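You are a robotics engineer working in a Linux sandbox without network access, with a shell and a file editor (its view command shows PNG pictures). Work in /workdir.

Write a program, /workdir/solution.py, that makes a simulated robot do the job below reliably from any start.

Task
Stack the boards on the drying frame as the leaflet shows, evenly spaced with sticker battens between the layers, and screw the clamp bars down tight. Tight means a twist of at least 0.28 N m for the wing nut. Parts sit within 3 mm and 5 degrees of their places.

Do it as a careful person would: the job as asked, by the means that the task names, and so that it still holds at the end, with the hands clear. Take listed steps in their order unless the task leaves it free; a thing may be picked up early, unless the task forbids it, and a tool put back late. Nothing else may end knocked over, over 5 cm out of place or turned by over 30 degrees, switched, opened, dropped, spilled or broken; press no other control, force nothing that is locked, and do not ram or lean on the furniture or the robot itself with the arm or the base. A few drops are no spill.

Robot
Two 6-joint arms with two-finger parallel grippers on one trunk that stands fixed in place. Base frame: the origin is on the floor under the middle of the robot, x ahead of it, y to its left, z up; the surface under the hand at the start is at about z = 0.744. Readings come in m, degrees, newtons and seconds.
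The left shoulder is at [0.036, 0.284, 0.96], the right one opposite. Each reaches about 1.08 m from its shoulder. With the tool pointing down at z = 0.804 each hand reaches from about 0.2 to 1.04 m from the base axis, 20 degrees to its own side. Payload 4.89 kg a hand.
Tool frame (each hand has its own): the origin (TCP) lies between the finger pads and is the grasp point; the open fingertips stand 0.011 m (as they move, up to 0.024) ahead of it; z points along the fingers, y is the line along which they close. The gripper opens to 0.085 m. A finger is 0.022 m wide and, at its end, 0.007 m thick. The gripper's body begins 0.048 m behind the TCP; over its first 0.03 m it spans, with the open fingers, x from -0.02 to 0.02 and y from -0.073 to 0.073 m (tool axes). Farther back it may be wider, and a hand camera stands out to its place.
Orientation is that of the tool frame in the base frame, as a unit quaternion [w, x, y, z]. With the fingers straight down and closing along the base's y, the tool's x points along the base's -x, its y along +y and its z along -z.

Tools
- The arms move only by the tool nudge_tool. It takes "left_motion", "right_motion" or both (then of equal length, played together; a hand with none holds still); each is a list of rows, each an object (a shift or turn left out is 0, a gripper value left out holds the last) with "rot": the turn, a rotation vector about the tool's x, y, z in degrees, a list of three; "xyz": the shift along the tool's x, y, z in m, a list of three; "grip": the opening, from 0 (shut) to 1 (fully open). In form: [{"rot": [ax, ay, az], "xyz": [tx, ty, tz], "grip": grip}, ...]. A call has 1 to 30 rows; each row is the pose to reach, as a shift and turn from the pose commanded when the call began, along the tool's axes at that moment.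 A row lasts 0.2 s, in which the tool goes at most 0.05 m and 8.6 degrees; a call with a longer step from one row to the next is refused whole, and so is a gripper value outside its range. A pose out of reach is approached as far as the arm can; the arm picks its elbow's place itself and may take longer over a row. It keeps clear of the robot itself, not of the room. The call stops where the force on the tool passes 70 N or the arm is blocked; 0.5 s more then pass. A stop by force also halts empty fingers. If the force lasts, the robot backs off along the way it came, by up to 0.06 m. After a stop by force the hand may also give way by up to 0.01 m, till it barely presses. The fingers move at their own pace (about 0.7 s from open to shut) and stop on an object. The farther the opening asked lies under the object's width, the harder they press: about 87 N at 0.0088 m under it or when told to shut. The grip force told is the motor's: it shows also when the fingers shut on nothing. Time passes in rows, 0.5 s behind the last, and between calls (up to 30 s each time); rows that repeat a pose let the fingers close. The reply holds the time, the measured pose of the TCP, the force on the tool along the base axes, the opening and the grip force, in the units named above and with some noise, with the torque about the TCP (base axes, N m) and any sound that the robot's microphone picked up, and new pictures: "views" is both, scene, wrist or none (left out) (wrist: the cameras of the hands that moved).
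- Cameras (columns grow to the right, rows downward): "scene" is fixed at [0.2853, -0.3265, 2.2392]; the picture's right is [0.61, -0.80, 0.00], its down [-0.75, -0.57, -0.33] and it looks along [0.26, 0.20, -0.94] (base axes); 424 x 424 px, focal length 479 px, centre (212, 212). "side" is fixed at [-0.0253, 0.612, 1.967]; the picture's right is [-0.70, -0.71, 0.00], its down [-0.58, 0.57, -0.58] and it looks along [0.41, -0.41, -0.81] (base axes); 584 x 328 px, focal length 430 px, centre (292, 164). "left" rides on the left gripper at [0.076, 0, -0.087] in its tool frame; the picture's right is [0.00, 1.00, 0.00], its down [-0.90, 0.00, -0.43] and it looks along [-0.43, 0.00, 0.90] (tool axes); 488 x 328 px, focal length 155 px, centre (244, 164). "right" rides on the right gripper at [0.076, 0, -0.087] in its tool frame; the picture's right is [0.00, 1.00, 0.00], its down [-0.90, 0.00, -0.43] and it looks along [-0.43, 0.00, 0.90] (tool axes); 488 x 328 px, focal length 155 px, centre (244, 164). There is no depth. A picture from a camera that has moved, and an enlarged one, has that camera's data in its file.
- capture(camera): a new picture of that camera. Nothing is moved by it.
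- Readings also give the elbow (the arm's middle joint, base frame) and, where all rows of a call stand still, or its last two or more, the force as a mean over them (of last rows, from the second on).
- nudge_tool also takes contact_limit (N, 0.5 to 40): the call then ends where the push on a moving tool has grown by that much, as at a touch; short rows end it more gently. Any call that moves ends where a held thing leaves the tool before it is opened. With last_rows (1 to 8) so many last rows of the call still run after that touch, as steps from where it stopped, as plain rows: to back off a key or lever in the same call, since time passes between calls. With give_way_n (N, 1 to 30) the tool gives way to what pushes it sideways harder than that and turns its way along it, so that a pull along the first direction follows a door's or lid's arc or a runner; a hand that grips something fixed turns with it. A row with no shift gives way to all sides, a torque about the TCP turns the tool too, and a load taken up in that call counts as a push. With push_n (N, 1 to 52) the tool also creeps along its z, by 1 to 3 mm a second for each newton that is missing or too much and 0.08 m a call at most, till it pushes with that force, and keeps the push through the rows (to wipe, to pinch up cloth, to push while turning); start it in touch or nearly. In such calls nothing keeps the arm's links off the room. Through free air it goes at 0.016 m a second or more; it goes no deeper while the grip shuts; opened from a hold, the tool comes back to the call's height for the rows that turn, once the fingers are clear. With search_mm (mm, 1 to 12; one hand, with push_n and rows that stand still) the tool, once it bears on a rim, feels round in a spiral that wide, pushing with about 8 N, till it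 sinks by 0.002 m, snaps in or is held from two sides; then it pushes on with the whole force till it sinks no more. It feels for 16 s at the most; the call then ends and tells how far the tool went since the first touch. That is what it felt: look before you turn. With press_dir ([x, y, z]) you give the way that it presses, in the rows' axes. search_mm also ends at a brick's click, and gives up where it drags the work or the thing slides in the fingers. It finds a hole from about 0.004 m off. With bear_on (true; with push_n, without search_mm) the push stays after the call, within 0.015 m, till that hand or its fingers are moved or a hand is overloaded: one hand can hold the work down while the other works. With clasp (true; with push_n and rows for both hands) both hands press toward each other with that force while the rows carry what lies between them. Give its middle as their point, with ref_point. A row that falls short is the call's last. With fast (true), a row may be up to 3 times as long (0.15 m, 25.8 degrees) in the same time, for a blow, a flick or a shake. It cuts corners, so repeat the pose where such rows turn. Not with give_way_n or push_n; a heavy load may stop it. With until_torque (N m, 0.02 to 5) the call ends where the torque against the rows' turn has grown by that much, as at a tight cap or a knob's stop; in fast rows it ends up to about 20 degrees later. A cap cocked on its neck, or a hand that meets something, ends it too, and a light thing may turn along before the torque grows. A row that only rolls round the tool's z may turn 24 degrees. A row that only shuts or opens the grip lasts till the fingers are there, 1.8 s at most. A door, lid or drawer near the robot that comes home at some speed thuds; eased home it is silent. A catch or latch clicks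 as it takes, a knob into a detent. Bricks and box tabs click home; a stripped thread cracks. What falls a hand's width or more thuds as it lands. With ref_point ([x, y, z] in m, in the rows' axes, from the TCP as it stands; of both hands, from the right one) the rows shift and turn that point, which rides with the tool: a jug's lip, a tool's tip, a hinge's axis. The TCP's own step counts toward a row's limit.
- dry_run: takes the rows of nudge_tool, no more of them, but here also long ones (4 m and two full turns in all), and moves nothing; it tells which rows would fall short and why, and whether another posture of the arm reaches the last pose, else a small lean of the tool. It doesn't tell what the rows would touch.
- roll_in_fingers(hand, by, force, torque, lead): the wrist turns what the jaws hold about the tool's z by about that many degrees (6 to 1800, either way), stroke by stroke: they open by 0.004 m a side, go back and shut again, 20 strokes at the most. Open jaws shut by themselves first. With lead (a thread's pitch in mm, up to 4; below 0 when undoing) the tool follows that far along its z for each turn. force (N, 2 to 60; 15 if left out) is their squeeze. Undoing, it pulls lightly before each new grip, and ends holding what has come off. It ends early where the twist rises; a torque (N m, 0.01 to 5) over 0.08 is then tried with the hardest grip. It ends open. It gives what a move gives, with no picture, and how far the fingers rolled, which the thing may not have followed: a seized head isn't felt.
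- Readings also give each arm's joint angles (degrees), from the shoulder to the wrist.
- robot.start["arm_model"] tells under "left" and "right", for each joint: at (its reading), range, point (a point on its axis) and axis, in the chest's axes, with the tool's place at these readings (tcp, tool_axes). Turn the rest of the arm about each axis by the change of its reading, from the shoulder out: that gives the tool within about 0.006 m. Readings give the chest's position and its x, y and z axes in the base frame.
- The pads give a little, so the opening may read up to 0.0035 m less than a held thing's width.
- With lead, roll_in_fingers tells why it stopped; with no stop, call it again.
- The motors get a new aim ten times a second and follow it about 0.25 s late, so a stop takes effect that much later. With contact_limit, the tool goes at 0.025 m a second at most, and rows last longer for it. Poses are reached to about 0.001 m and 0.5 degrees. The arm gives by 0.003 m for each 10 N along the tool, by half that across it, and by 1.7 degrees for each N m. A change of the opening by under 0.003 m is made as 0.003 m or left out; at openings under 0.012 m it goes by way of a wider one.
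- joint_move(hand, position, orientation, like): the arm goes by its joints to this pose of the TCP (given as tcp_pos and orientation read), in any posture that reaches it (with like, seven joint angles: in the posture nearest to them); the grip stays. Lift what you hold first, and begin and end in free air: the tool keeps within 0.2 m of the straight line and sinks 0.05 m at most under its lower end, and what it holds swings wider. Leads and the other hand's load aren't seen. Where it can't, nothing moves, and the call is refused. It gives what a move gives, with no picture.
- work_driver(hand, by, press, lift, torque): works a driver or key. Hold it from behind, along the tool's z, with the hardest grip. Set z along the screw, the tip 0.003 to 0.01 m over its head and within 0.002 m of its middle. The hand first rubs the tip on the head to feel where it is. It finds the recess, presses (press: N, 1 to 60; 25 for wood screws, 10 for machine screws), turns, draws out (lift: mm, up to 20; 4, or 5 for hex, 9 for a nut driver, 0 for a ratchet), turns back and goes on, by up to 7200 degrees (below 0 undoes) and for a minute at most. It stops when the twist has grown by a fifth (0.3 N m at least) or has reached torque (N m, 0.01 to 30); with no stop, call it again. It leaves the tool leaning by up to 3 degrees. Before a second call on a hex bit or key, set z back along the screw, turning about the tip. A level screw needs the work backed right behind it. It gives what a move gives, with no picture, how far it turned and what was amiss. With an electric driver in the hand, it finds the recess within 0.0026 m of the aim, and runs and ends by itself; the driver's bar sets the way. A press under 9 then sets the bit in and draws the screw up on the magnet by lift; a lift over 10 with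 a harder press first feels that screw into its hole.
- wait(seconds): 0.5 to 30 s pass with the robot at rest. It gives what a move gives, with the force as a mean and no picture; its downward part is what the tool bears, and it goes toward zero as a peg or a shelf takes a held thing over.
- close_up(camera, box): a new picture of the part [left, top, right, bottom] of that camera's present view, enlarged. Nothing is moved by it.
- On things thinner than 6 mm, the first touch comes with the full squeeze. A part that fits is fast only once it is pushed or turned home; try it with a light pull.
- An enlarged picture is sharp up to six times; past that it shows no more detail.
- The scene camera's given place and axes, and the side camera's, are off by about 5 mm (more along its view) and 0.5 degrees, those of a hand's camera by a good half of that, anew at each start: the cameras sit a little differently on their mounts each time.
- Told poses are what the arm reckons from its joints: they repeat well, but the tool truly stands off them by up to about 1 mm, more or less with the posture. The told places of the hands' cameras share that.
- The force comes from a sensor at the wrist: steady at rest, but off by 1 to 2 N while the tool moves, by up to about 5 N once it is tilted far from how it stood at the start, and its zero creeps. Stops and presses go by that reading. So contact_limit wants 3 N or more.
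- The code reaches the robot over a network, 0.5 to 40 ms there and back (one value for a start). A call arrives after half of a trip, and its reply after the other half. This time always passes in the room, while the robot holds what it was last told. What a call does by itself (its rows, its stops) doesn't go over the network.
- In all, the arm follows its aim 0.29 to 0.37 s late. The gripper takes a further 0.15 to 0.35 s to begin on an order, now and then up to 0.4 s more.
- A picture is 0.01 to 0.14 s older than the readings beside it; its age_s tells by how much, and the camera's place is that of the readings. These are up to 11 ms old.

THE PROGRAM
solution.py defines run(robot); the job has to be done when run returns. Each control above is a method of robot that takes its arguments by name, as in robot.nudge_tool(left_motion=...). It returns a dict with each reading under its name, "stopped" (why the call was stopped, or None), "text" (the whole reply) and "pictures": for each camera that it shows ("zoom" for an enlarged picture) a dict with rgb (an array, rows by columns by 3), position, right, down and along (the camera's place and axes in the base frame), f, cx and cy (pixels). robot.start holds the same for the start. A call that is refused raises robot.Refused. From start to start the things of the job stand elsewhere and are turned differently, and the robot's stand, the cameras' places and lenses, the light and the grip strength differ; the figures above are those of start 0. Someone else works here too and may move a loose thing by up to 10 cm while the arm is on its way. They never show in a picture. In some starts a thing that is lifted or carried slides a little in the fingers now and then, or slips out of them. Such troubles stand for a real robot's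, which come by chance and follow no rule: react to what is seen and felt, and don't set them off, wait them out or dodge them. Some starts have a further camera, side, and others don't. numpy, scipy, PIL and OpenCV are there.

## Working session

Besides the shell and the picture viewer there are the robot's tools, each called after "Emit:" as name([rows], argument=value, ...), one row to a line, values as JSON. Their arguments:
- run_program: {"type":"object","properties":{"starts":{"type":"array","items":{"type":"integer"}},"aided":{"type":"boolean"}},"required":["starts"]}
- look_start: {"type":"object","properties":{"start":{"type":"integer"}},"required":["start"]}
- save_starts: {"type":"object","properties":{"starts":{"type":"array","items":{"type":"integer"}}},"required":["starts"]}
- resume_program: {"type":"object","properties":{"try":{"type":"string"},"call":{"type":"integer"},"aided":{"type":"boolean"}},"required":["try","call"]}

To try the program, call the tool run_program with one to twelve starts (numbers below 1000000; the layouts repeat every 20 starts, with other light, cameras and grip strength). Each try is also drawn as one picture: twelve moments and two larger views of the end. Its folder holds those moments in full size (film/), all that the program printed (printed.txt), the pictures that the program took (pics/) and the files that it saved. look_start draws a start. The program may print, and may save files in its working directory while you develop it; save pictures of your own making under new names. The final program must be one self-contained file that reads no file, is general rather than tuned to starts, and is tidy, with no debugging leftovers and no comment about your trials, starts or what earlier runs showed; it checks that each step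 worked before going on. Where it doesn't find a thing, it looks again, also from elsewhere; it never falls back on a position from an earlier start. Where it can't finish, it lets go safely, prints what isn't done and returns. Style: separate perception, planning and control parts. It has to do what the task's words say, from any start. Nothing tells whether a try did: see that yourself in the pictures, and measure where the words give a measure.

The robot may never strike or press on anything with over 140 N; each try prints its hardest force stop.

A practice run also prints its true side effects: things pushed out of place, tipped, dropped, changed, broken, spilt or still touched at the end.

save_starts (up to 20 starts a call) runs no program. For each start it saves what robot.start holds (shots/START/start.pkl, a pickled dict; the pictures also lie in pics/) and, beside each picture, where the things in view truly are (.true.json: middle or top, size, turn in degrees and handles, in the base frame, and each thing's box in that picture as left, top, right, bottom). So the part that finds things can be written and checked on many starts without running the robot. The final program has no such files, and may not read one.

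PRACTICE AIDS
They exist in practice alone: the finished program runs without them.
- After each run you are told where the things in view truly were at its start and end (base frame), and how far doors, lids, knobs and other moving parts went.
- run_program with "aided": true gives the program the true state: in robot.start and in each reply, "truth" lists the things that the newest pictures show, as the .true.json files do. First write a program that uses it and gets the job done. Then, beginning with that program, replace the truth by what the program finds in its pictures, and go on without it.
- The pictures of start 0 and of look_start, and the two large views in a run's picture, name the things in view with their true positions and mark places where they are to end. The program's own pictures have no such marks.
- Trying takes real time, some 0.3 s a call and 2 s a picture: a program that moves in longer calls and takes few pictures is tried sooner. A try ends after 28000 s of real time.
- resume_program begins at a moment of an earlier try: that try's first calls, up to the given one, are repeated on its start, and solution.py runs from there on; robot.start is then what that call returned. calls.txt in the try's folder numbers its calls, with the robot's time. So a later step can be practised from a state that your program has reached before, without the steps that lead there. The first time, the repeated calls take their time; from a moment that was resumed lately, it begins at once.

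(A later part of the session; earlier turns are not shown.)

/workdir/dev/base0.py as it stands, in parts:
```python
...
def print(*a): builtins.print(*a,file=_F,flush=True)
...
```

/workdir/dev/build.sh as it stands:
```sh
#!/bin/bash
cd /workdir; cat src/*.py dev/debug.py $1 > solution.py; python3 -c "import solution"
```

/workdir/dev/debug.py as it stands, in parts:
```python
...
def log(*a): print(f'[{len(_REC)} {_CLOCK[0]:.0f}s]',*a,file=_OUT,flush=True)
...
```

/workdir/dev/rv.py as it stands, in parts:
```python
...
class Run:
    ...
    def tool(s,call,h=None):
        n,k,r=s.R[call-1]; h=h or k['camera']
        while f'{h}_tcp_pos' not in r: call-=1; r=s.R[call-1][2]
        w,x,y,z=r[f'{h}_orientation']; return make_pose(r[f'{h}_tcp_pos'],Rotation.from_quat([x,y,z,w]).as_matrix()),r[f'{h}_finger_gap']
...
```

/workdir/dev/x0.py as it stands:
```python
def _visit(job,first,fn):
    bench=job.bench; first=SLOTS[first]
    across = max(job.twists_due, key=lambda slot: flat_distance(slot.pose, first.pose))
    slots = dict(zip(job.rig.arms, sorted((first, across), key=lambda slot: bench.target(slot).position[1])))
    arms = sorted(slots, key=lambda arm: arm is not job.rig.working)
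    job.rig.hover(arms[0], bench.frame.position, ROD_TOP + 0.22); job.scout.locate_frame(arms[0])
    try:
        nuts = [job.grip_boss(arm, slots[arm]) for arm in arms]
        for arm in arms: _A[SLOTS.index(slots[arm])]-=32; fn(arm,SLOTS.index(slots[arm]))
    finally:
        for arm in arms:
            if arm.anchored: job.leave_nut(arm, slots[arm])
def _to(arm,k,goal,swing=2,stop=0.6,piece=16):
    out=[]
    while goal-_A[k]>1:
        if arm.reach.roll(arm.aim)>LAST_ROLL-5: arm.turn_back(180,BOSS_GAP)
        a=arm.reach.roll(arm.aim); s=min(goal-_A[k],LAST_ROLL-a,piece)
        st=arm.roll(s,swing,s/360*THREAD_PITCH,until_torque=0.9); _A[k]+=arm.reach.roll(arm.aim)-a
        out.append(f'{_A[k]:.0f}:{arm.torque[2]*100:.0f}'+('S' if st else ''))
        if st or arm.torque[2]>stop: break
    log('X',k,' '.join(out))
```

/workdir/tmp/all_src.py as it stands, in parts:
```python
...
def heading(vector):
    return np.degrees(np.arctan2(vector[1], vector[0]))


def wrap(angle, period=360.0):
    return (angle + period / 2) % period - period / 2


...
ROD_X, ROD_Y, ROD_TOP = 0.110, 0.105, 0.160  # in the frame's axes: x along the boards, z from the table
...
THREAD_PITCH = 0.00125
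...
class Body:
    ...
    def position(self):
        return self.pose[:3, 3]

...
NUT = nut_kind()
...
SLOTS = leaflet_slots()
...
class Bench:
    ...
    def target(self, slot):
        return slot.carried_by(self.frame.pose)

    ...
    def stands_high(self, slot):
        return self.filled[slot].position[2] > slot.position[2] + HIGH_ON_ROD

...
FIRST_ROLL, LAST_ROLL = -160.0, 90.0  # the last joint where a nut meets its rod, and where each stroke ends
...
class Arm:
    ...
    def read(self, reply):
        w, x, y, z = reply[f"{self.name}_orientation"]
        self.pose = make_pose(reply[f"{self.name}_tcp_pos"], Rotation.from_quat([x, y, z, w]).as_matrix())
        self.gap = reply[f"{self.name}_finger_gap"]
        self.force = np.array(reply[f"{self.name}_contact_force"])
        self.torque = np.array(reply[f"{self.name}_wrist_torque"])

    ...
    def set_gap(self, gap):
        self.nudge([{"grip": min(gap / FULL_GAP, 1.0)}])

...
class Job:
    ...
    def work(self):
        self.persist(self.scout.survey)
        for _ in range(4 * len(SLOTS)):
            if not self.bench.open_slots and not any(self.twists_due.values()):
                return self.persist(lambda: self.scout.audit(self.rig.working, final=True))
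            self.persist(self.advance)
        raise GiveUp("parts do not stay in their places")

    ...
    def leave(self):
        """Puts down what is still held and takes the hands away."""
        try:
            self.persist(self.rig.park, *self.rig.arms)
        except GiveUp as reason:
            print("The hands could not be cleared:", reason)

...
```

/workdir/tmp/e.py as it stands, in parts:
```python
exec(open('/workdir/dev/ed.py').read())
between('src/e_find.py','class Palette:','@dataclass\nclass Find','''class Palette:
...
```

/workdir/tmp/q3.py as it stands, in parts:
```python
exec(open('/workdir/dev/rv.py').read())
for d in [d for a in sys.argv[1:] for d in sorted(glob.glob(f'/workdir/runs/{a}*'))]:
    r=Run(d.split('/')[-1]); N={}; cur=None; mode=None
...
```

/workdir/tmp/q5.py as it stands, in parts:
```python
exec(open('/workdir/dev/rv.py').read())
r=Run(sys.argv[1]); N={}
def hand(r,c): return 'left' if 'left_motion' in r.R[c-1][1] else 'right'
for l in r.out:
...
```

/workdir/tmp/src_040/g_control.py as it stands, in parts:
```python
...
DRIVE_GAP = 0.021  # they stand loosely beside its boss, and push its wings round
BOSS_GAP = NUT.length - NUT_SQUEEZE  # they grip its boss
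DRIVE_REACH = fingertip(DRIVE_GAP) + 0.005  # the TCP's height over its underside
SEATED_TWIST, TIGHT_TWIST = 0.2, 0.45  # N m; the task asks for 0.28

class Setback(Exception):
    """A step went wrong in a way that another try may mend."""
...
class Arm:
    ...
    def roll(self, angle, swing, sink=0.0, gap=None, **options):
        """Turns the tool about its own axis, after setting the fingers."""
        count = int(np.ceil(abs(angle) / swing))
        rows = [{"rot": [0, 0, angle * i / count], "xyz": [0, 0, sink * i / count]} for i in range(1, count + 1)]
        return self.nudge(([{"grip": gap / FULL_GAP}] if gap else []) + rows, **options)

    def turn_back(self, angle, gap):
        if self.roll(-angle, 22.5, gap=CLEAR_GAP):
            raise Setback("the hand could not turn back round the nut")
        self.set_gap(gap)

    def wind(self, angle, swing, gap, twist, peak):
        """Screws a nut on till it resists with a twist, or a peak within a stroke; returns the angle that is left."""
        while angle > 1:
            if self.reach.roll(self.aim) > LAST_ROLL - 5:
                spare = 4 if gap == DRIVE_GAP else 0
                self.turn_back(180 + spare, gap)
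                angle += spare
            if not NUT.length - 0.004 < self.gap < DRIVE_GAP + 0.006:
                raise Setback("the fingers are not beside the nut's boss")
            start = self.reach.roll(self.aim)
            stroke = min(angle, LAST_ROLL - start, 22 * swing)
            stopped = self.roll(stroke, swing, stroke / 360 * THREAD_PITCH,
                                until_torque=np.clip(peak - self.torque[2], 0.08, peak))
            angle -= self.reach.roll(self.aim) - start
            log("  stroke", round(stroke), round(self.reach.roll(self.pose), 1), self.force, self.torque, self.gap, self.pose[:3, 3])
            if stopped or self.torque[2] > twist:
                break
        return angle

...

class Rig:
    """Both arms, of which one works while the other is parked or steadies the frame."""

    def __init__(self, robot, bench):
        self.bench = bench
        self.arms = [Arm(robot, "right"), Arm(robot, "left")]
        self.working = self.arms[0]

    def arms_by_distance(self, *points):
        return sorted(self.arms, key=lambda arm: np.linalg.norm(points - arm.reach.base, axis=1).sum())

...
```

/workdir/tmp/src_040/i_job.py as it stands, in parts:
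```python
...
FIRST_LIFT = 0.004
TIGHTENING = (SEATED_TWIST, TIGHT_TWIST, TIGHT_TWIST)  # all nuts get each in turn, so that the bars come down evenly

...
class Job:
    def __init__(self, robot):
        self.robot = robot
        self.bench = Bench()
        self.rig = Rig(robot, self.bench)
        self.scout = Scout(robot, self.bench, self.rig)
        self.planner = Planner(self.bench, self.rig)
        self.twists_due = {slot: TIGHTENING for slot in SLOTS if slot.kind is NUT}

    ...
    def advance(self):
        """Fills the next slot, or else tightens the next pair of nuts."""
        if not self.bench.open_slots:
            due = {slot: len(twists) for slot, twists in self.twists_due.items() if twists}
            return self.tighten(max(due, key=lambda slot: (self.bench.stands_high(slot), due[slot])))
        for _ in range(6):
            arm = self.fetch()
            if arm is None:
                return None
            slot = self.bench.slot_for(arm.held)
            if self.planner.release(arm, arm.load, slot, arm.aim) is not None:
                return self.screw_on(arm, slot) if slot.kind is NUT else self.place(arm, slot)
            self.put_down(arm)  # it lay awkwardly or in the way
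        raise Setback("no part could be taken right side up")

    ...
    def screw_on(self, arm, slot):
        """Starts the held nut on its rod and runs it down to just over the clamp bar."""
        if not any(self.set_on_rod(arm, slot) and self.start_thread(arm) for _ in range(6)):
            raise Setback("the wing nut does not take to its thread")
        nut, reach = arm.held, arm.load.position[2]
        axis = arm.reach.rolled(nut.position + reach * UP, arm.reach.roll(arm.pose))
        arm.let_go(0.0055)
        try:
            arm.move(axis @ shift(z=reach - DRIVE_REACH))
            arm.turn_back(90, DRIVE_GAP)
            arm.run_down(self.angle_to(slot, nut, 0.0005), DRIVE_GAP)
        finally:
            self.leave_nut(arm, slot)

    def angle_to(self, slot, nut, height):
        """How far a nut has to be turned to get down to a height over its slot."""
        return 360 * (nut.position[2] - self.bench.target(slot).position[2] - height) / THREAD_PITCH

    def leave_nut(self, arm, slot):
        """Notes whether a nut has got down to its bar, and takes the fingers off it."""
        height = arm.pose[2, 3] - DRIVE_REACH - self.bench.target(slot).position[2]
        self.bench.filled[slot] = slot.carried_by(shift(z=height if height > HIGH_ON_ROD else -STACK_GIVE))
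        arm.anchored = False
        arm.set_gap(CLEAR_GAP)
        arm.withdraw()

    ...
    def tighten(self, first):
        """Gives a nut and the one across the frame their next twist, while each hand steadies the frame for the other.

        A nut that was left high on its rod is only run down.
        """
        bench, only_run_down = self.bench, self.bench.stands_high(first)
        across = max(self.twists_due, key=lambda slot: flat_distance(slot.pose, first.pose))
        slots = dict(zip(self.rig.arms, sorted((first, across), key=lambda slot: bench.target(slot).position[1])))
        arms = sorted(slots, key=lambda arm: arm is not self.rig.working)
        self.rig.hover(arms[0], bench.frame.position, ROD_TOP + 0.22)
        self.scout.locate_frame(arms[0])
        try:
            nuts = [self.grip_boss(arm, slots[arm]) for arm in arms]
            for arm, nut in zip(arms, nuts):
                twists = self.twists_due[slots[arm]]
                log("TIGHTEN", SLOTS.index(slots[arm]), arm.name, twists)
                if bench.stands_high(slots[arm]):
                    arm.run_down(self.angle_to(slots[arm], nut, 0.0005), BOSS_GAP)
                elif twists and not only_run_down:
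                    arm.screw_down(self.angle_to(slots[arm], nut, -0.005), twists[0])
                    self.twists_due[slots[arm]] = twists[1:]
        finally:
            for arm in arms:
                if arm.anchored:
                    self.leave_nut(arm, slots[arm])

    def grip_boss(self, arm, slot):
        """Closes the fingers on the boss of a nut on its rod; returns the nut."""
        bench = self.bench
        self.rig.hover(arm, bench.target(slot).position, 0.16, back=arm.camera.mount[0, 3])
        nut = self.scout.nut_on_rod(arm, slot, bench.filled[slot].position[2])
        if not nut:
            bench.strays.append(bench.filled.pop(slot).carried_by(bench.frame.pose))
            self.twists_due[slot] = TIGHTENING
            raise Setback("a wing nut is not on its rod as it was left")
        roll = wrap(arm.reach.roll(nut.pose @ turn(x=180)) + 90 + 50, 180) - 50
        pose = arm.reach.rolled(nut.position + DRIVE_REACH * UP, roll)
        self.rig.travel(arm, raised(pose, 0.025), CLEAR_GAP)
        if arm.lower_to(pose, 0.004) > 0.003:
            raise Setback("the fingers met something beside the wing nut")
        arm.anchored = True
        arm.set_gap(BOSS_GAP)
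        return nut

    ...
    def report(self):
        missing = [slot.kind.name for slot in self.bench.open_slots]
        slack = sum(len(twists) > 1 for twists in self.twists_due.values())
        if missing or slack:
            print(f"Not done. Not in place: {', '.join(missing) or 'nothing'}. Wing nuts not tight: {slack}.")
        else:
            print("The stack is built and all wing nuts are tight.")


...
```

```bash
cd /workdir && cat > tmp/q4.py <<'EOF'
exec(open('/workdir/dev/rv.py').read())
rows=[]
for d in [d for a in sys.argv[1:] for d in sorted(glob.glob(f'/workdir/runs/{a}*'))]:
    try: r=Run(d.split('/')[-1])
    except Exception: continue
    N={}; cur=None; mode=None
    def hand(c): return 'left' if 'left_motion' in r.R[c-1][1] else 'right'
    try:
      for l in r.out:
        w=l.split()
        if not l.startswith('['): continue
        c=int(w[0][1:])
        if 'SLOT' in l and int(w[3])>14: cur=N[int(w[3])]=dict(down=0,t=0,steps=[],ends=[]); mode='down'; last=None
        elif 'TIGHTEN' in l: cur=N[int(w[3])]; mode='t'; last=None; cur['steps'].append(0); cur['ends'].append(0)
        elif '  on rod' in l: cur['p0']=r.tool(c,hand(c))[0]; cur['h']=hand(c)[0]
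        elif '  started' in l: cur['p1']=r.tool(c,hand(c))[0]
        elif '  stroke' in l or '  twist' in l:
            h=hand(c); a,b=r.tool(c-1,h)[0],r.tool(c,h)[0]; st=(heading(a[:,0])-heading(b[:,0])+30)%360-30
            cur[mode]+=st-(4 if mode=='down' and cur['down'] and st>100 else 0); cur['pe']=b
            if mode=='t':
                cur['steps'][-1]+=st; n=cur; tot=250+n['down']+n['t']; ex=heading(n['p0'][:,0])-heading(n['pe'][:,0])+90
                cur['ends'][-1]=tot+wrap(ex-tot+40,180)-40
      for a,b in((15,16),(18,17)):
        A,B=N[a],N[b]; rows.append((250+B['down'],250+A['down'],d[-3:],a,A['h'],B['h'],[round(x) for x in A['ends']],[round(x) for x in B['ends']]))
    except Exception as e: print(d,repr(e))
for x in sorted(rows): print(round(x[0]),round(x[1]),*x[2:])
EOF
python3 tmp/q4.py 040; ls runs | cut -c1-3 | uniq -c | tail -12 | tr '\n' ' '
```

```text
1508 1821 406 15 l r [2409, 2410, 2411] [1968, 2051, 2073]
1551 1703 411 15 r r [2267, 2272, 2272] [1901, 1951, 1955]
1608 1853 401 15 l r [2280, 2282, 2283] [2046, 2107, 2110]
1614 1610 414 15 l r [2097, 2112, 2114] [1995, 2031, 2067]
1642 1568 410 15 r r [2435, 2439, 2440] [1947, 2130, 2141]
1654 1706 412 15 r r [2226, 2231, 2229] [2088, 2194, 2197]
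1657 1820 413 15 r r [2222, 2227, 2227] [2000, 2139, 2179]
1668 1696 417 15 l r [2366, 2370, 2370] [1959, 2060, 2095]
1706 1718 417 18 l l [2291, 2293, 2293] [2012, 2120, 2139]
1708 1680 409 15 r l [2187, 2193, 2193] [2065, 2146, 2158, 0]
1718 1730 400 15 r r [2347, 2350, 2351] [2107, 2196, 2197]
1727 1643 411 18 l l [2433, 2437, 2438] [2186, 2191, 2191]
1748 1767 416 15 r r [2238, 2243, 2243] [1912, 2003, 2009]
1758 1855 415 15 r r [2316, 2317, 2317] [2029, 2065, 2094]
1768 1702 416 18 l l [2371, 2378, 2379] [2133, 2191, 2189]
1800 1702 409 18 l r [2379, 2380, 2380] [1862, 1987, 2000, 2188]
1833 1724 415 18 l l [2385, 2388, 2388] [2118, 2194, 2194]
1833 1510 400 18 l l [2283, 2286, 2288] [2037, 2117, 2173]
1839 1674 406 18 l l [2272, 2280, 2281] [2191, 2192, 2192]
1864 1647 412 18 l l [2439, 2443, 2447] [2000, 2149, 2157]
1867 1791 414 18 l l [2344, 2348, 2348] [1886, 1997, 2004]
1949 1675 413 18 l r [2228, 2255, 2256] [2054, 2184, 2186]
2004 1680 401 18 l l [2405, 2406, 2406] [2192, 2193, 2192]
2004 1812 410 18 r l [2177, 2191, 2189] [2186, 2191, 2192]
      4 029       4 030       4 031       4 032       8 034       8 035       4 036       4 037       8 038       8 039      12 040       1 041 
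```

```bash
cd /workdir && grep -n "~" runs/041_start414/out.txt | cut -c1-300 | tail -8; cat > tmp/q5.py <<'EOF'
exec(open('/workdir/dev/rv.py').read())
r=Run('041_start414')
for c in list(range(236,247))+list(range(266,280)):
    n,k,q=r.R[c-1]
    if n!='nudge_tool': continue
    h='left' if 'left_motion' in k else 'right'; o='left' if h=='right' else 'right'
    print(c,h[0],q[h+'_wrist_torque'],q[h+'_contact_force'],q[h+'_finger_gap'],q[h+'_gripper_force'],'|',q[o+'_wrist_torque'][2],q[o+'_contact_force'],q['stopped'] and q['stopped'][:60])
print(ROD_TOP-SLOTS[15].position[2])
EOF
python3 tmp/q5.py
```

```text
29:[271 2150s]     ~ stopped in row 10 (right hand): the torque grew by the amount asked; the commanded pose is now the measured one
236 l [0.0, -0.2, 0.5] [2.1, -1.9, 0.2] 0.0176 33.8 | -0.02 [-0.3, -0.5, 0.3] None
237 l [-0.11, -0.28, 0.64] [0.7, -1.9, 0.7] 0.018 34.5 | 0.04 [-1.7, -0.1, 0.6] None
238 l [0.25, 0.04, 0.01] [0.3, -1.6, -0.8] 0.0548 0.1 | 0.03 [-2.0, -0.2, 0.8] None
239 l [0.53, 0.14, 0.56] [1.2, -1.1, -0.7] 0.018 35.7 | -0.03 [-1.5, -0.4, 0.4] None
240 l [0.05, -0.01, 0.84] [-1.6, 0.1, 1.0] 0.018 35.9 | -0.04 [-1.5, 0.0, 0.1] None
241 r [-0.12, -0.01, 0.12] [0.3, 0.5, 0.0] 0.0176 33.5 | 0.39 [1.2, -1.6, -0.8] None
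242 r [-0.07, -0.04, 0.07] [0.1, 0.3, -0.1] 0.0168 28.6 | 0.38 [1.0, -2.1, -0.6] None
243 r [-0.11, 0.0, 0.39] [-0.4, 0.2, 0.4] 0.0172 30.8 | 0.35 [-1.3, 0.0, -0.5] None
244 r [-0.16, -0.01, 0.67] [-1.1, -1.5, -0.2] 0.018 34.9 | 0.25 [2.2, -1.0, -0.8] None
245 r [0.17, -0.4, 0.77] [-2.6, -3.2, 0.0] 0.018 35.6 | 0.23 [0.8, 0.5, -0.8] None
246 r [0.0, -0.22, 0.86] [-1.9, -2.7, -0.5] 0.0184 37.6 | 0.18 [2.7, 0.2, -1.0] None
266 l [0.13, 0.15, 0.09] [0.0, -2.2, 3.5] 0.018 34.1 | 0.09 [0.3, 1.3, 0.1] None
267 r [-0.09, 0.13, 0.05] [0.3, 0.8, -0.1] 0.0176 31.4 | 0.05 [0.4, -3.3, 2.4] None
268 r [-0.07, 0.02, 0.03] [0.7, 0.3, 0.0] 0.0168 26.8 | 0.1 [0.3, -2.8, 3.3] None
269 r [0.0, 0.02, 0.29] [0.4, 0.5, 0.0] 0.0172 29.0 | 0.07 [-0.1, -2.9, 2.5] None
270 r [-0.4, 0.18, 0.72] [2.2, 2.0, -0.4] 0.018 33.4 | 0.05 [0.2, -3.2, 2.2] None
271 r [-0.04, -0.06, 0.58] [0.0, 1.2, -0.5] 0.0184 36.1 | 0.05 [1.1, -1.8, 0.8] stopped in row 10 (right hand): the torque grew by the amoun
272 l [0.1, 0.07, 0.12] [-0.1, -1.5, 0.4] 0.0176 32.4 | 0.66 [-3.6, -0.1, 2.3] None
273 l [0.3, 0.07, 0.05] [0.4, -1.6, -0.3] 0.0168 27.8 | 0.7 [-5.2, -0.7, 1.6] None
274 l [0.22, 0.01, 0.35] [-0.4, -1.6, 0.1] 0.0172 29.4 | 0.66 [-4.8, 0.2, 1.7] None
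275 l [0.17, 0.08, 0.54] [0.1, -1.5, 1.0] 0.0176 31.2 | 0.67 [-4.9, 1.0, -0.2] None
276 l [0.1, -0.35, 0.61] [1.8, -3.4, 0.5] 0.0176 32.8 | 0.65 [-4.0, 1.9, 1.4] None
277 l [0.03, -0.14, 0.74] [2.1, -3.6, 0.7] 0.018 34.5 | 0.63 [-3.9, 2.6, 1.7] None
278 l [0.05, -0.07, 0.8] [0.7, -2.2, 1.4] 0.018 35.2 | 0.67 [-1.1, 4.2, -0.5] None
279 l [0.47, 0.34, 0.95] [3.2, -4.6, 1.2] 0.0184 35.6 | 0.64 [-5.5, 2.5, 0.5] None
0.010000000000000009
```

```bash
cd /workdir && cat dev/ed.py && cat > tmp/e1.py <<'EOF'
exec(open('/workdir/dev/ed.py').read())
import re
g=open('src/g_control.py').read()
a=g.index('    def wind(self'); b=g.index('\n\nclass Rig:')
g=g[:a]+'''    def wind(self, angle, swing, gap, twist):
        """Screws a nut on, stroke by stroke, till it resists with a twist; returns the angle that is left."""
        while angle > 1:
            if self.reach.roll(self.aim) > LAST_ROLL - 5:
                spare = 4 if gap == DRIVE_GAP else 0
                self.turn_back(180 + spare, gap)
                angle += spare
            if not NUT.length - 0.004 < self.gap < DRIVE_GAP + 0.006:
                raise Setback("the fingers are not beside the nut's boss")
            start = self.reach.roll(self.aim)
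            stroke = min(angle, LAST_ROLL - start, 22 * swing)
            stopped = self.roll(stroke, swing, stroke / 360 * THREAD_PITCH,
                                until_torque=np.clip(twist - self.torque[2], 0.4 * twist, twist))
            angle -= self.reach.roll(self.aim) - start
            log("  stroke", round(stroke), round(self.reach.roll(self.pose), 1), self.force, self.torque, self.gap, self.pose[:3, 3])
            if stopped or self.torque[2] > twist:
                break
        return angle

    def run_down(self, angle, gap):
        for _ in range(3):
            if self.torque[2] < SEATED_TWIST:
                angle = self.wind(angle, 22.5, gap, SEATED_TWIST)

    def screw_down(self):
        """Turns a gripped nut onto its bar, and on in small steps till it withstands the full twist twice running."""
        self.wind(720, 4, BOSS_GAP, SEATED_TWIST)
        for _ in range(80):
            before = self.torque[2]
            self.wind(np.interp(before, (SEATED_TWIST, TIGHT_TWIST), (10, 2)), 2, BOSS_GAP, 2 * TIGHT_TWIST)
            if min(before, self.torque[2]) > TIGHT_TWIST:
                return
        raise Setback("the wing nut does not get tight")
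'''+g[b:]
g=g.replace("SEATED_TWIST, TIGHT_TWIST = 0.2, 0.45  # N m; the task asks for 0.28","SEATED_TWIST = 0.2  # N m\nTIGHT_TWIST = 0.75  # the task asks for 0.28; the rest allows for a nut that rubs on its bar before it is home")
open('src/g_control.py','w').write(g)
j=open('src/i_job.py').read()
j=j.replace("TIGHTENING = (SEATED_TWIST, TIGHT_TWIST, TIGHT_TWIST)  # all nuts get each in turn, so that the bars come down evenly",
"RUN_DOWN = 5.25 * 360  # takes a started nut to just over its bar, which then cannot tip up under the other nut\nROUNDS = 2  # of tightening, since one nut may ease another")
j=j.replace("self.twists_due = {slot: TIGHTENING for","self.rounds_due = {slot: ROUNDS for")
j=j.replace("""            due = {slot: len(twists) for slot, twists in self.twists_due.items() if twists}
            return self.tighten(max(due, key=lambda slot: (self.bench.stands_high(slot), due[slot])))""",
"""            due = self.rounds_due
            return self.tighten(max(due, key=lambda slot: (self.bench.stands_high(slot), due[slot])))""")
j=j.replace("arm.run_down(self.angle_to(slot, nut, 0.0005), DRIVE_GAP)","arm.run_down(RUN_DOWN, DRIVE_GAP)")
a=j.index("    def angle_to("); b=j.index("    def leave_nut(")
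j=j[:a]+j[b:]
a=j.index("                twists = self.twists_due[slots[arm]]"); b=j.index("        finally:",a)
j=j[:a]+'''                slot = slots[arm]
                log("TIGHTEN", SLOTS.index(slot), arm.name, self.rounds_due[slot], nut.position[2] - bench.target(slot).position[2])
                if bench.stands_high(slot):
                    arm.run_down(360 * (nut.position[2] - bench.target(slot).position[2]) / THREAD_PITCH, BOSS_GAP)
                elif self.rounds_due[slot] and not only_run_down:
                    arm.screw_down()
                    self.rounds_due[slot] -= 1
'''+j[b:]
j=j.replace("self.twists_due[slot] = TIGHTENING","self.rounds_due[slot] = ROUNDS")
j=j.replace("slack = sum(len(twists) > 1 for twists in self.twists_due.values())","slack = sum(rounds == ROUNDS for rounds in self.rounds_due.values())")
j=j.replace("twists_due","rounds_due")
open('src/i_job.py','w').write(j)
EOF
python3 tmp/e1.py; grep -n "twists\|angle_to\|TIGHTENING" src/*.py dev/*.py
```

```text
def sub(f,a,b):
    f='/workdir/'+f; s=open(f).read(); assert s.count(a)==1,(f,a,s.count(a)); open(f,'w').write(s.replace(a,b))
def between(f,a,b,new):
    f='/workdir/'+f; s=open(f).read(); assert s.count(a)==1,(f,a,s.count(a)); i=s.index(a); j=s.index(b,i) if b else len(s); open(f,'w').write(s[:i]+new+s[j:])
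dev/x0.py:3:    across = max(job.twists_due, key=lambda slot: flat_distance(slot.pose, first.pose))
```

```bash
cd /workdir && sed -i 's/twists_due/rounds_due/; s/_A\[SLOTS.index(slots\[arm\])\]-=32; //' dev/x0.py && cat > dev/x2.py <<'EOF'
def _strip(job,arm,k):
    for a in job.rig.arms: a.set_gap(0.0)
    out=[]; tot=0
    for _ in range(45):
        if arm.reach.roll(arm.aim)>LAST_ROLL+60: break
        s=4 if arm.torque[2]<0.7 else 2; arm.roll(s,2); tot+=s
        out.append(f'{tot}:{arm.torque[2]*100:.0f}/{arm.gap*1e3:.1f}')
        if arm.torque[2]>2.6: break
    log('X',k,' '.join(out))
def _run(robot):
    job=Job(robot); job.work(); log('DONE')
    _visit(job,15,lambda a,k:_strip(job,a,k))
    job.leave()
EOF
dev/build.sh "dev/x0.py dev/x2.py"
```

```text
(no output)
```

Emit:
run_program(starts=[400,409,411,416])

```text
start 400: the program crashed; ended at 1796 s after 951 calls; force stops 0; side effects: none; picture: runs/042_start400/film.png
truly, at the start (base frame, m): drying frame middle [0.654, -0.04, 0.824], turned -84.0 degrees; dark board middle [0.386, 0.262, 0.753], turned -79.0 degrees; dark board middle [0.67, 0.352, 0.753], turned -80.0 degrees; dark board middle [0.496, -0.377, 0.753], turned -81.0 degrees; sticker batten middle [0.627, -0.377, 0.751], turned -86.0 degrees; sticker batten middle [0.681, -0.371, 0.751], turned -80.0 degrees; orange board middle [0.462, 0.275, 0.753], turned -79.0 degrees; orange board middle [0.608, 0.308, 0.753], turned -82.0 degrees; orange board middle [0.878, 0.271, 0.753], turned -93.0 degrees; sticker batten middle [0.731, -0.359, 0.751], turned -80.0 degrees; sticker batten middle [0.779, -0.335, 0.751], turned -81.0 degrees; pale board middle [0.537, 0.31, 0.753], turned -82.0 degrees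; pale board middle [0.755, 0.352, 0.753], turned -78.0 degrees; pale board middle [0.56, -0.392, 0.753], turned -81.0 degrees; clamp bar middle [0.838, -0.371, 0.755], turned -82.0 degrees; clamp bar middle [0.913, -0.382, 0.755], turned -80.0 degrees
truly, at the end (base frame, m): drying frame middle [0.68, -0.018, 0.824], turned -101.0 degrees; dark board middle [0.68, -0.019, 0.799], turned -101.0 degrees; dark board middle [0.741, -0.031, 0.799], turned -101.0 degrees; dark board middle [0.619, -0.006, 0.799], turned -101.0 degrees; sticker batten middle [0.701, 0.09, 0.847], turned -11.0 degrees; sticker batten middle [0.66, -0.126, 0.847], turned 169.0 degrees; orange board middle [0.619, -0.007, 0.831], turned -101.0 degrees; orange board middle [0.68, -0.018, 0.831], turned -101.0 degrees; orange board middle [0.742, -0.03, 0.831], turned -101.0 degrees; sticker batten middle [0.701, 0.089, 0.815], turned -11.0 degrees; sticker batten middle [0.66, -0.126, 0.815], turned -11.0 degrees; pale board middle [0.62, -0.007, 0.863], turned -101.0 degrees; pale board middle [0.742, -0.03, 0.863], turned -101.0 degrees; pale board middle [0.68, -0.018, 0.863], turned -101.0 degrees; clamp bar middle [0.66, -0.126, 0.882], turned 169.0 degrees; clamp bar middle [0.701, 0.09, 0.883], turned -11.0 degrees
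Setback: the frame is not where it was
Setback: the frame is not where it was
Setback: the frame is not where it was
Setback: the frame is not where it was
Setback: the frame is not where it was
Setback: the frame is not where it was
Setback: the frame is not where it was
Setback: the frame is not where it was
Setback: the frame is not where it was
Setback: the frame is not where it was
Setback: the frame is not where it was
Setback: the frame is not where it was
Traceback (most recent call last):
  File "solution.py", line 2446, in run
    try: _run(_Rec(robot))
         ~~~~^^^^^^^^^^^^^
  File "solution.py", line 2489, in _run
    job=Job(robot); job.work(); log('DONE')
                    ~~~~~~~~^^
  File "solution.py", line 2115, in work
    self.persist(self.advance)
    ~~~~~~~~~~~~^^^^^^^^^^^^^^
  File "solution.py", line 2131, in persist
    raise GiveUp(reason)
<run_path>.GiveUp: the frame is not where it was

start 409: the program ran to its end; ended at 2008 s after 1073 calls; force stops 0; side effects: none; picture: runs/042_start409/film.png
truly, at the start (base frame, m): drying frame middle [0.537, -0.001, 0.827], turned -92.0 degrees; dark board middle [0.318, 0.352, 0.756], turned -93.0 degrees; dark board middle [0.618, 0.343, 0.756], turned -92.0 degrees; dark board middle [0.255, -0.349, 0.756], turned -92.0 degrees; sticker batten middle [0.418, -0.376, 0.754], turned -91.0 degrees; sticker batten middle [0.487, -0.297, 0.754], turned -93.0 degrees; orange board middle [0.402, 0.331, 0.756], turned -93.0 degrees; orange board middle [0.54, 0.378, 0.756], turned -98.0 degrees; orange board middle [0.741, 0.253, 0.756], turned -94.0 degrees; sticker batten middle [0.525, -0.337, 0.754], turned -94.0 degrees; sticker batten middle [0.573, -0.39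, 0.754], turned -94.0 degrees; pale board middle [0.465, 0.343, 0.756], turned -93.0 degrees; pale board middle [0.687, 0.329, 0.756], turned -94.0 degrees; pale board middle [0.361, -0.345, 0.756], turned -94.0 degrees; clamp bar middle [0.645, -0.341, 0.758], turned -98.0 degrees; clamp bar middle [0.703, -0.349, 0.758], turned -94.0 degrees
truly, at the end (base frame, m): drying frame middle [0.58, 0.026, 0.827], turned -113.0 degrees; dark board middle [0.581, 0.026, 0.802], turned -113.0 degrees; dark board middle [0.523, 0.051, 0.802], turned -113.0 degrees; dark board middle [0.638, 0.001, 0.802], turned 67.0 degrees; sticker batten middle [0.624, 0.127, 0.849], turned -23.0 degrees; sticker batten middle [0.537, -0.075, 0.818], turned -23.0 degrees; orange board middle [0.581, 0.025, 0.834], turned -113.0 degrees; orange board middle [0.524, 0.05, 0.834], turned -114.0 degrees; orange board middle [0.638, 0.001, 0.834], turned -114.0 degrees; sticker batten middle [0.625, 0.126, 0.818], turned -23.0 degrees; sticker batten middle [0.537, -0.075, 0.85], turned -23.0 degrees; pale board middle [0.581, 0.025, 0.865], turned -114.0 degrees; pale board middle [0.524, 0.05, 0.865], turned -114.0 degrees; pale board middle [0.638, 0.001, 0.865], turned -113.0 degrees; clamp bar middle [0.538, -0.075, 0.885], turned -24.0 degrees; clamp bar middle [0.624, 0.126, 0.885], turned -23.0 degrees

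start 411: the program crashed; ended at 752 s after 438 calls; force stops 0; side effects: dr board is still touched; picture: runs/042_start411/film.png
truly, at the start (base frame, m): drying frame middle [0.537, -0.024, 0.818], turned -95.0 degrees; dark board middle [0.359, 0.353, 0.747], turned -91.0 degrees; dark board middle [0.662, 0.381, 0.747], turned -94.0 degrees; dark board middle [0.311, -0.395, 0.747], turned -94.0 degrees; sticker batten middle [0.45, -0.342, 0.745], turned -94.0 degrees; sticker batten middle [0.492, -0.363, 0.745], turned -95.0 degrees; orange board middle [0.446, 0.332, 0.747], turned -94.0 degrees; orange board middle [0.594, 0.297, 0.747], turned -94.0 degrees; orange board middle [0.803, 0.294, 0.747], turned -92.0 degrees; sticker batten middle [0.562, -0.332, 0.745], turned -97.0 degrees; sticker batten middle [0.617, -0.34, 0.745], turned -94.0 degrees; pale board middle [0.505, 0.319, 0.747], turned -95.0 degrees; pale board middle [0.723, 0.306, 0.747], turned -96.0 degrees; pale board middle [0.382, -0.364, 0.747], turned -91.0 degrees; clamp bar middle [0.675, -0.346, 0.749], turned 92.0 degrees; clamp bar middle [0.775, -0.397, 0.749], turned -98.0 degrees
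truly, at the end (base frame, m): drying frame middle [0.537, -0.024, 0.818], turned -95.0 degrees; dark board middle [0.537, -0.025, 0.793], turned -95.0 degrees; dark board middle [0.476, -0.02, 0.793], turned -95.0 degrees; dark board middle [0.599, -0.029, 0.793], turned -95.0 degrees; sticker batten middle [0.529, -0.135, 0.841], turned -5.0 degrees; sticker batten middle [0.547, 0.085, 0.841], turned -5.0 degrees; orange board middle [0.476, -0.02, 0.825], turned -95.0 degrees; orange board middle [0.538, -0.025, 0.825], turned -95.0 degrees; orange board middle [0.6, -0.03, 0.825], turned -94.0 degrees; sticker batten middle [0.529, -0.134, 0.809], turned -5.0 degrees; sticker batten middle [0.547, 0.086, 0.809], turned -5.0 degrees; pale board middle [0.538, -0.025, 0.857], turned -95.0 degrees; pale board middle [0.606, -0.024, 0.886], turned -95.0 degrees; pale board middle [0.476, -0.019, 0.857], turned -95.0 degrees; clamp bar middle [0.675, -0.346, 0.749], turned 92.0 degrees; clamp bar middle [0.775, -0.397, 0.749], turned -98.0 degrees
Setback: the pale board does not go down into its place
Setback: there is no free place for the pale board
Setback: there is no free place for the pale board
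Setback: there is no free place for the pale board
Setback: there is no free place for the pale board
Setback: there is no free place for the pale board
Setback: there is no free place for the pale board
Setback: there is no free place for the pale board
Setback: there is no free place for the pale board
Setback: there is no free place for the pale board
Setback: there is no free place for the pale board
Setback: there is no free place for the pale board
Traceback (most recent call last):
  File "solution.py", line 2446, in run
    try: _run(_Rec(robot))
         ~~~~^^^^^^^^^^^^^
  File "solution.py", line 2489, in _run
    job=Job(robot); job.work(); log('DONE')
                    ~~~~~~~~^^
  File "solution.py", line 2115, in work
    self.persist(self.advance)
    ~~~~~~~~~~~~^^^^^^^^^^^^^^
  File "solution.py", line 2131, in persist
    raise GiveUp(reason)
<run_path>.GiveUp: there is no free place for the pale board

start 416: the program ran to its end; ended at 2016 s after 1084 calls; force stops 0; side effects: none; picture: runs/042_start416/film.png
truly, at the start (base frame, m): drying frame middle [0.625, 0.023, 0.819], turned -83.0 degrees; dark board middle [0.38, 0.32, 0.748], turned -78.0 degrees; dark board middle [0.668, 0.388, 0.748], turned -77.0 degrees; dark board middle [0.477, -0.329, 0.748], turned -84.0 degrees; sticker batten middle [0.631, -0.345, 0.746], turned -81.0 degrees; sticker batten middle [0.678, -0.316, 0.746], turned -80.0 degrees; orange board middle [0.459, 0.323, 0.748], turned -83.0 degrees; orange board middle [0.599, 0.362, 0.748], turned -81.0 degrees; orange board middle [0.815, 0.383, 0.748], turned -78.0 degrees; sticker batten middle [0.732, -0.33, 0.746], turned -85.0 degrees; sticker batten middle [0.779, -0.307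, 0.746], turned -83.0 degrees; pale board middle [0.515, 0.393, 0.748], turned -82.0 degrees; pale board middle [0.743, 0.381, 0.748], turned -82.0 degrees; pale board middle [0.563, -0.368, 0.748], turned -78.0 degrees; clamp bar middle [0.833, -0.27, 0.75], turned -86.0 degrees; clamp bar middle [1.018, -0.307, 0.75], turned 92.0 degrees
truly, at the end (base frame, m): drying frame middle [0.624, 0.023, 0.819], turned -85.0 degrees; dark board middle [0.624, 0.022, 0.794], turned -85.0 degrees; dark board middle [0.563, 0.017, 0.794], turned -85.0 degrees; dark board middle [0.686, 0.029, 0.794], turned -85.0 degrees; sticker batten middle [0.634, -0.087, 0.842], turned 5.0 degrees; sticker batten middle [0.635, -0.087, 0.81], turned 6.0 degrees; orange board middle [0.561, 0.017, 0.826], turned -84.0 degrees; orange board middle [0.623, 0.022, 0.826], turned -85.0 degrees; orange board middle [0.685, 0.028, 0.826], turned -85.0 degrees; sticker batten middle [0.614, 0.132, 0.841], turned 5.0 degrees; sticker batten middle [0.614, 0.132, 0.81], turned 5.0 degrees; pale board middle [0.562, 0.016, 0.857], turned -85.0 degrees; pale board middle [0.624, 0.023, 0.857], turned -84.0 degrees; pale board middle [0.685, 0.029, 0.857], turned -85.0 degrees; clamp bar middle [0.635, -0.086, 0.877], turned -175.0 degrees; clamp bar middle [0.613, 0.132, 0.877], turned -175.0 degrees
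Setback: the orange board slipped out of the fingers
Setback: the pale board slipped out of the fingers
```

```bash
cd /workdir; for s in 400 409 416; do echo == $s; grep -n "TIGHTEN\| X \|DONE\|crack\|SETBACK" runs/042_start$s/out.txt | cut -c1-520 | head -14; done; cat dev/L
```

```text
== 400
397:[876 1664s] TIGHTEN 18 left 2 -0.0010000000000000009
415:[892 1690s] TIGHTEN 15 right 2 -0.0010000000000000009
455:[929 1761s] SETBACK the frame is not where it was [ 0.6542 -0.0386  1.1239]
457:[931 1764s] SETBACK the frame is not where it was [ 0.6536 -0.0403  1.1237]
459:[933 1767s] SETBACK the frame is not where it was [ 0.6536 -0.0403  1.1237]
461:[935 1770s] SETBACK the frame is not where it was [ 0.6529 -0.0391  1.1234]
463:[937 1773s] SETBACK the frame is not where it was [ 0.6529 -0.0392  1.1235]
465:[939 1777s] SETBACK the frame is not where it was [ 0.6535 -0.0399  1.1236]
467:[941 1780s] SETBACK the frame is not where it was [ 0.6526 -0.0406  1.1238]
469:[943 1783s] SETBACK the frame is not where it was [ 0.6526 -0.0406  1.1238]
471:[945 1786s] SETBACK the frame is not where it was [ 0.6534 -0.0401  1.1237]
473:[947 1789s] SETBACK the frame is not where it was [ 0.6534 -0.0401  1.1237]
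475:[949 1792s] SETBACK the frame is not where it was [ 0.6534 -0.0401  1.1237]
477:[951 1796s] SETBACK the frame is not where it was [ 0.6534 -0.0401  1.1237]
== 409
381:[832 1592s] TIGHTEN 18 left 2 -0.0010000000000000009
410:[853 1633s] TIGHTEN 15 right 2 -0.0010000000000000009
437:[895 1713s] TIGHTEN 16 right 2 -0.0010000000000000009
452:[908 1731s] TIGHTEN 17 left 2 -0.0010000000000000009
481:[954 1814s] TIGHTEN 18 left 1 -0.0010000000000000009
486:[957 1819s] TIGHTEN 15 right 1 -0.0010000000000000009
495:[982 1874s] TIGHTEN 16 right 1 -0.0010000000000000009
500:[985 1878s] TIGHTEN 17 left 1 -0.0010000000000000009
514:[999 1903s] DONE
518:[1030 1954s] X 18 4:16/18.0 8:9/17.7 12:3/17.7 16:-4/17.3 20:1/16.7 24:27/16.7 28:48/17.3 32:63/17.3 36:131/18.0 38:181/18.4 40:215/18.7 42:230/20.1 44:244/20.7 46:253/22.1 48:271/22.8
519:[1067 1988s] X 15 4:12/18.0 8:6/18.0 12:-1/17.7 16:-9/17.3 20:-11/16.7 24:13/16.3 28:41/16.7 32:70/17.7 34:89/18.0 36:90/18.0 38:94/18.4 40:96/18.7 42:110/19.0 44:127/19.0 46:130/19.0 48:135/19.0 50:134/19.7 52:137/19.7 54:141/19.7 56:142/19.7 58:145/19.7 60:143/19.7 62:148/19.7 64:157/19.7 66:149/19.7 68:160/20.1 70:164/20.1 72:157/20.1 74:166/20.1 76:171/20.1 78:186/20.4 80:217/20.7 82:242/22.1 84:259/22.8 86:270/24.1
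== 416
93:[213 408s] SETBACK the orange board slipped out of the fingers [0.4659 0.2733 0.9114]
177:[368 669s] SETBACK the pale board slipped out of the fingers [0.5701 0.3322 0.968 ]
401:[852 1614s] TIGHTEN 18 left 2 -0.0010000000000000009
416:[867 1647s] TIGHTEN 15 right 2 -0.0010000000000000009
444:[911 1722s] TIGHTEN 16 right 2 -0.0010000000000000009
452:[917 1730s] TIGHTEN 17 left 2 -0.0010000000000000009
465:[947 1805s] TIGHTEN 18 left 1 -0.0010000000000000009
473:[953 1813s] TIGHTEN 15 right 1 -0.0010000000000000009
484:[980 1866s] TIGHTEN 16 right 1 -0.0010000000000000009
492:[986 1874s] TIGHTEN 17 left 1 -0.0010000000000000009
506:[1000 1898s] DONE
510:[1030 1952s] X 18 4:54/18.1 8:38/17.6 12:4/17.6 16:11/17.2 20:20/16.8 24:60/16.4 28:91/16.8 30:112/17.2 32:114/17.2 34:139/17.6 36:192/17.6 38:232/17.6 40:275/18.3
511:[1077 1994s] X 15 4:53/18.1 8:41/18.1 12:43/17.6 16:26/17.6 20:16/17.2 24:33/16.8 28:72/16.8 30:64/16.8 34:102/16.8 36:96/16.8 38:95/17.2 40:105/17.2 42:79/17.2 44:85/17.2 46:83/17.2 48:107/17.2 50:98/17.2 52:115/17.2 54:90/17.2 56:92/17.2 58:109/17.2 60:97/17.2 62:122/17.2 64:101/17.2 66:93/17.2 68:121/17.2 70:117/17.6 72:110/17.6 74:122/17.6 76:123/17.6 78:112/17.6 80:123/17.6 82:113/17.6 84:115/17.6 86:120/17.6 88:135/17.6 90:129/17.6 92:131/17.6 94:126/17.6 96:126/17.6 98:127/17.6 100:147/17.6 102:138/17.6 
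#!/bin/bash
# L run from to [width]
awk -v a=$2 -v b=$3 '{n=substr($1,2)+0} n>=a&&n<=b' /workdir/runs/$1/out.txt | grep -v "${SKIP:-would fall short\|RESULT}" | sed 's/np.float64//g; s/  */ /g' | cut -c1-${4:-170}
```

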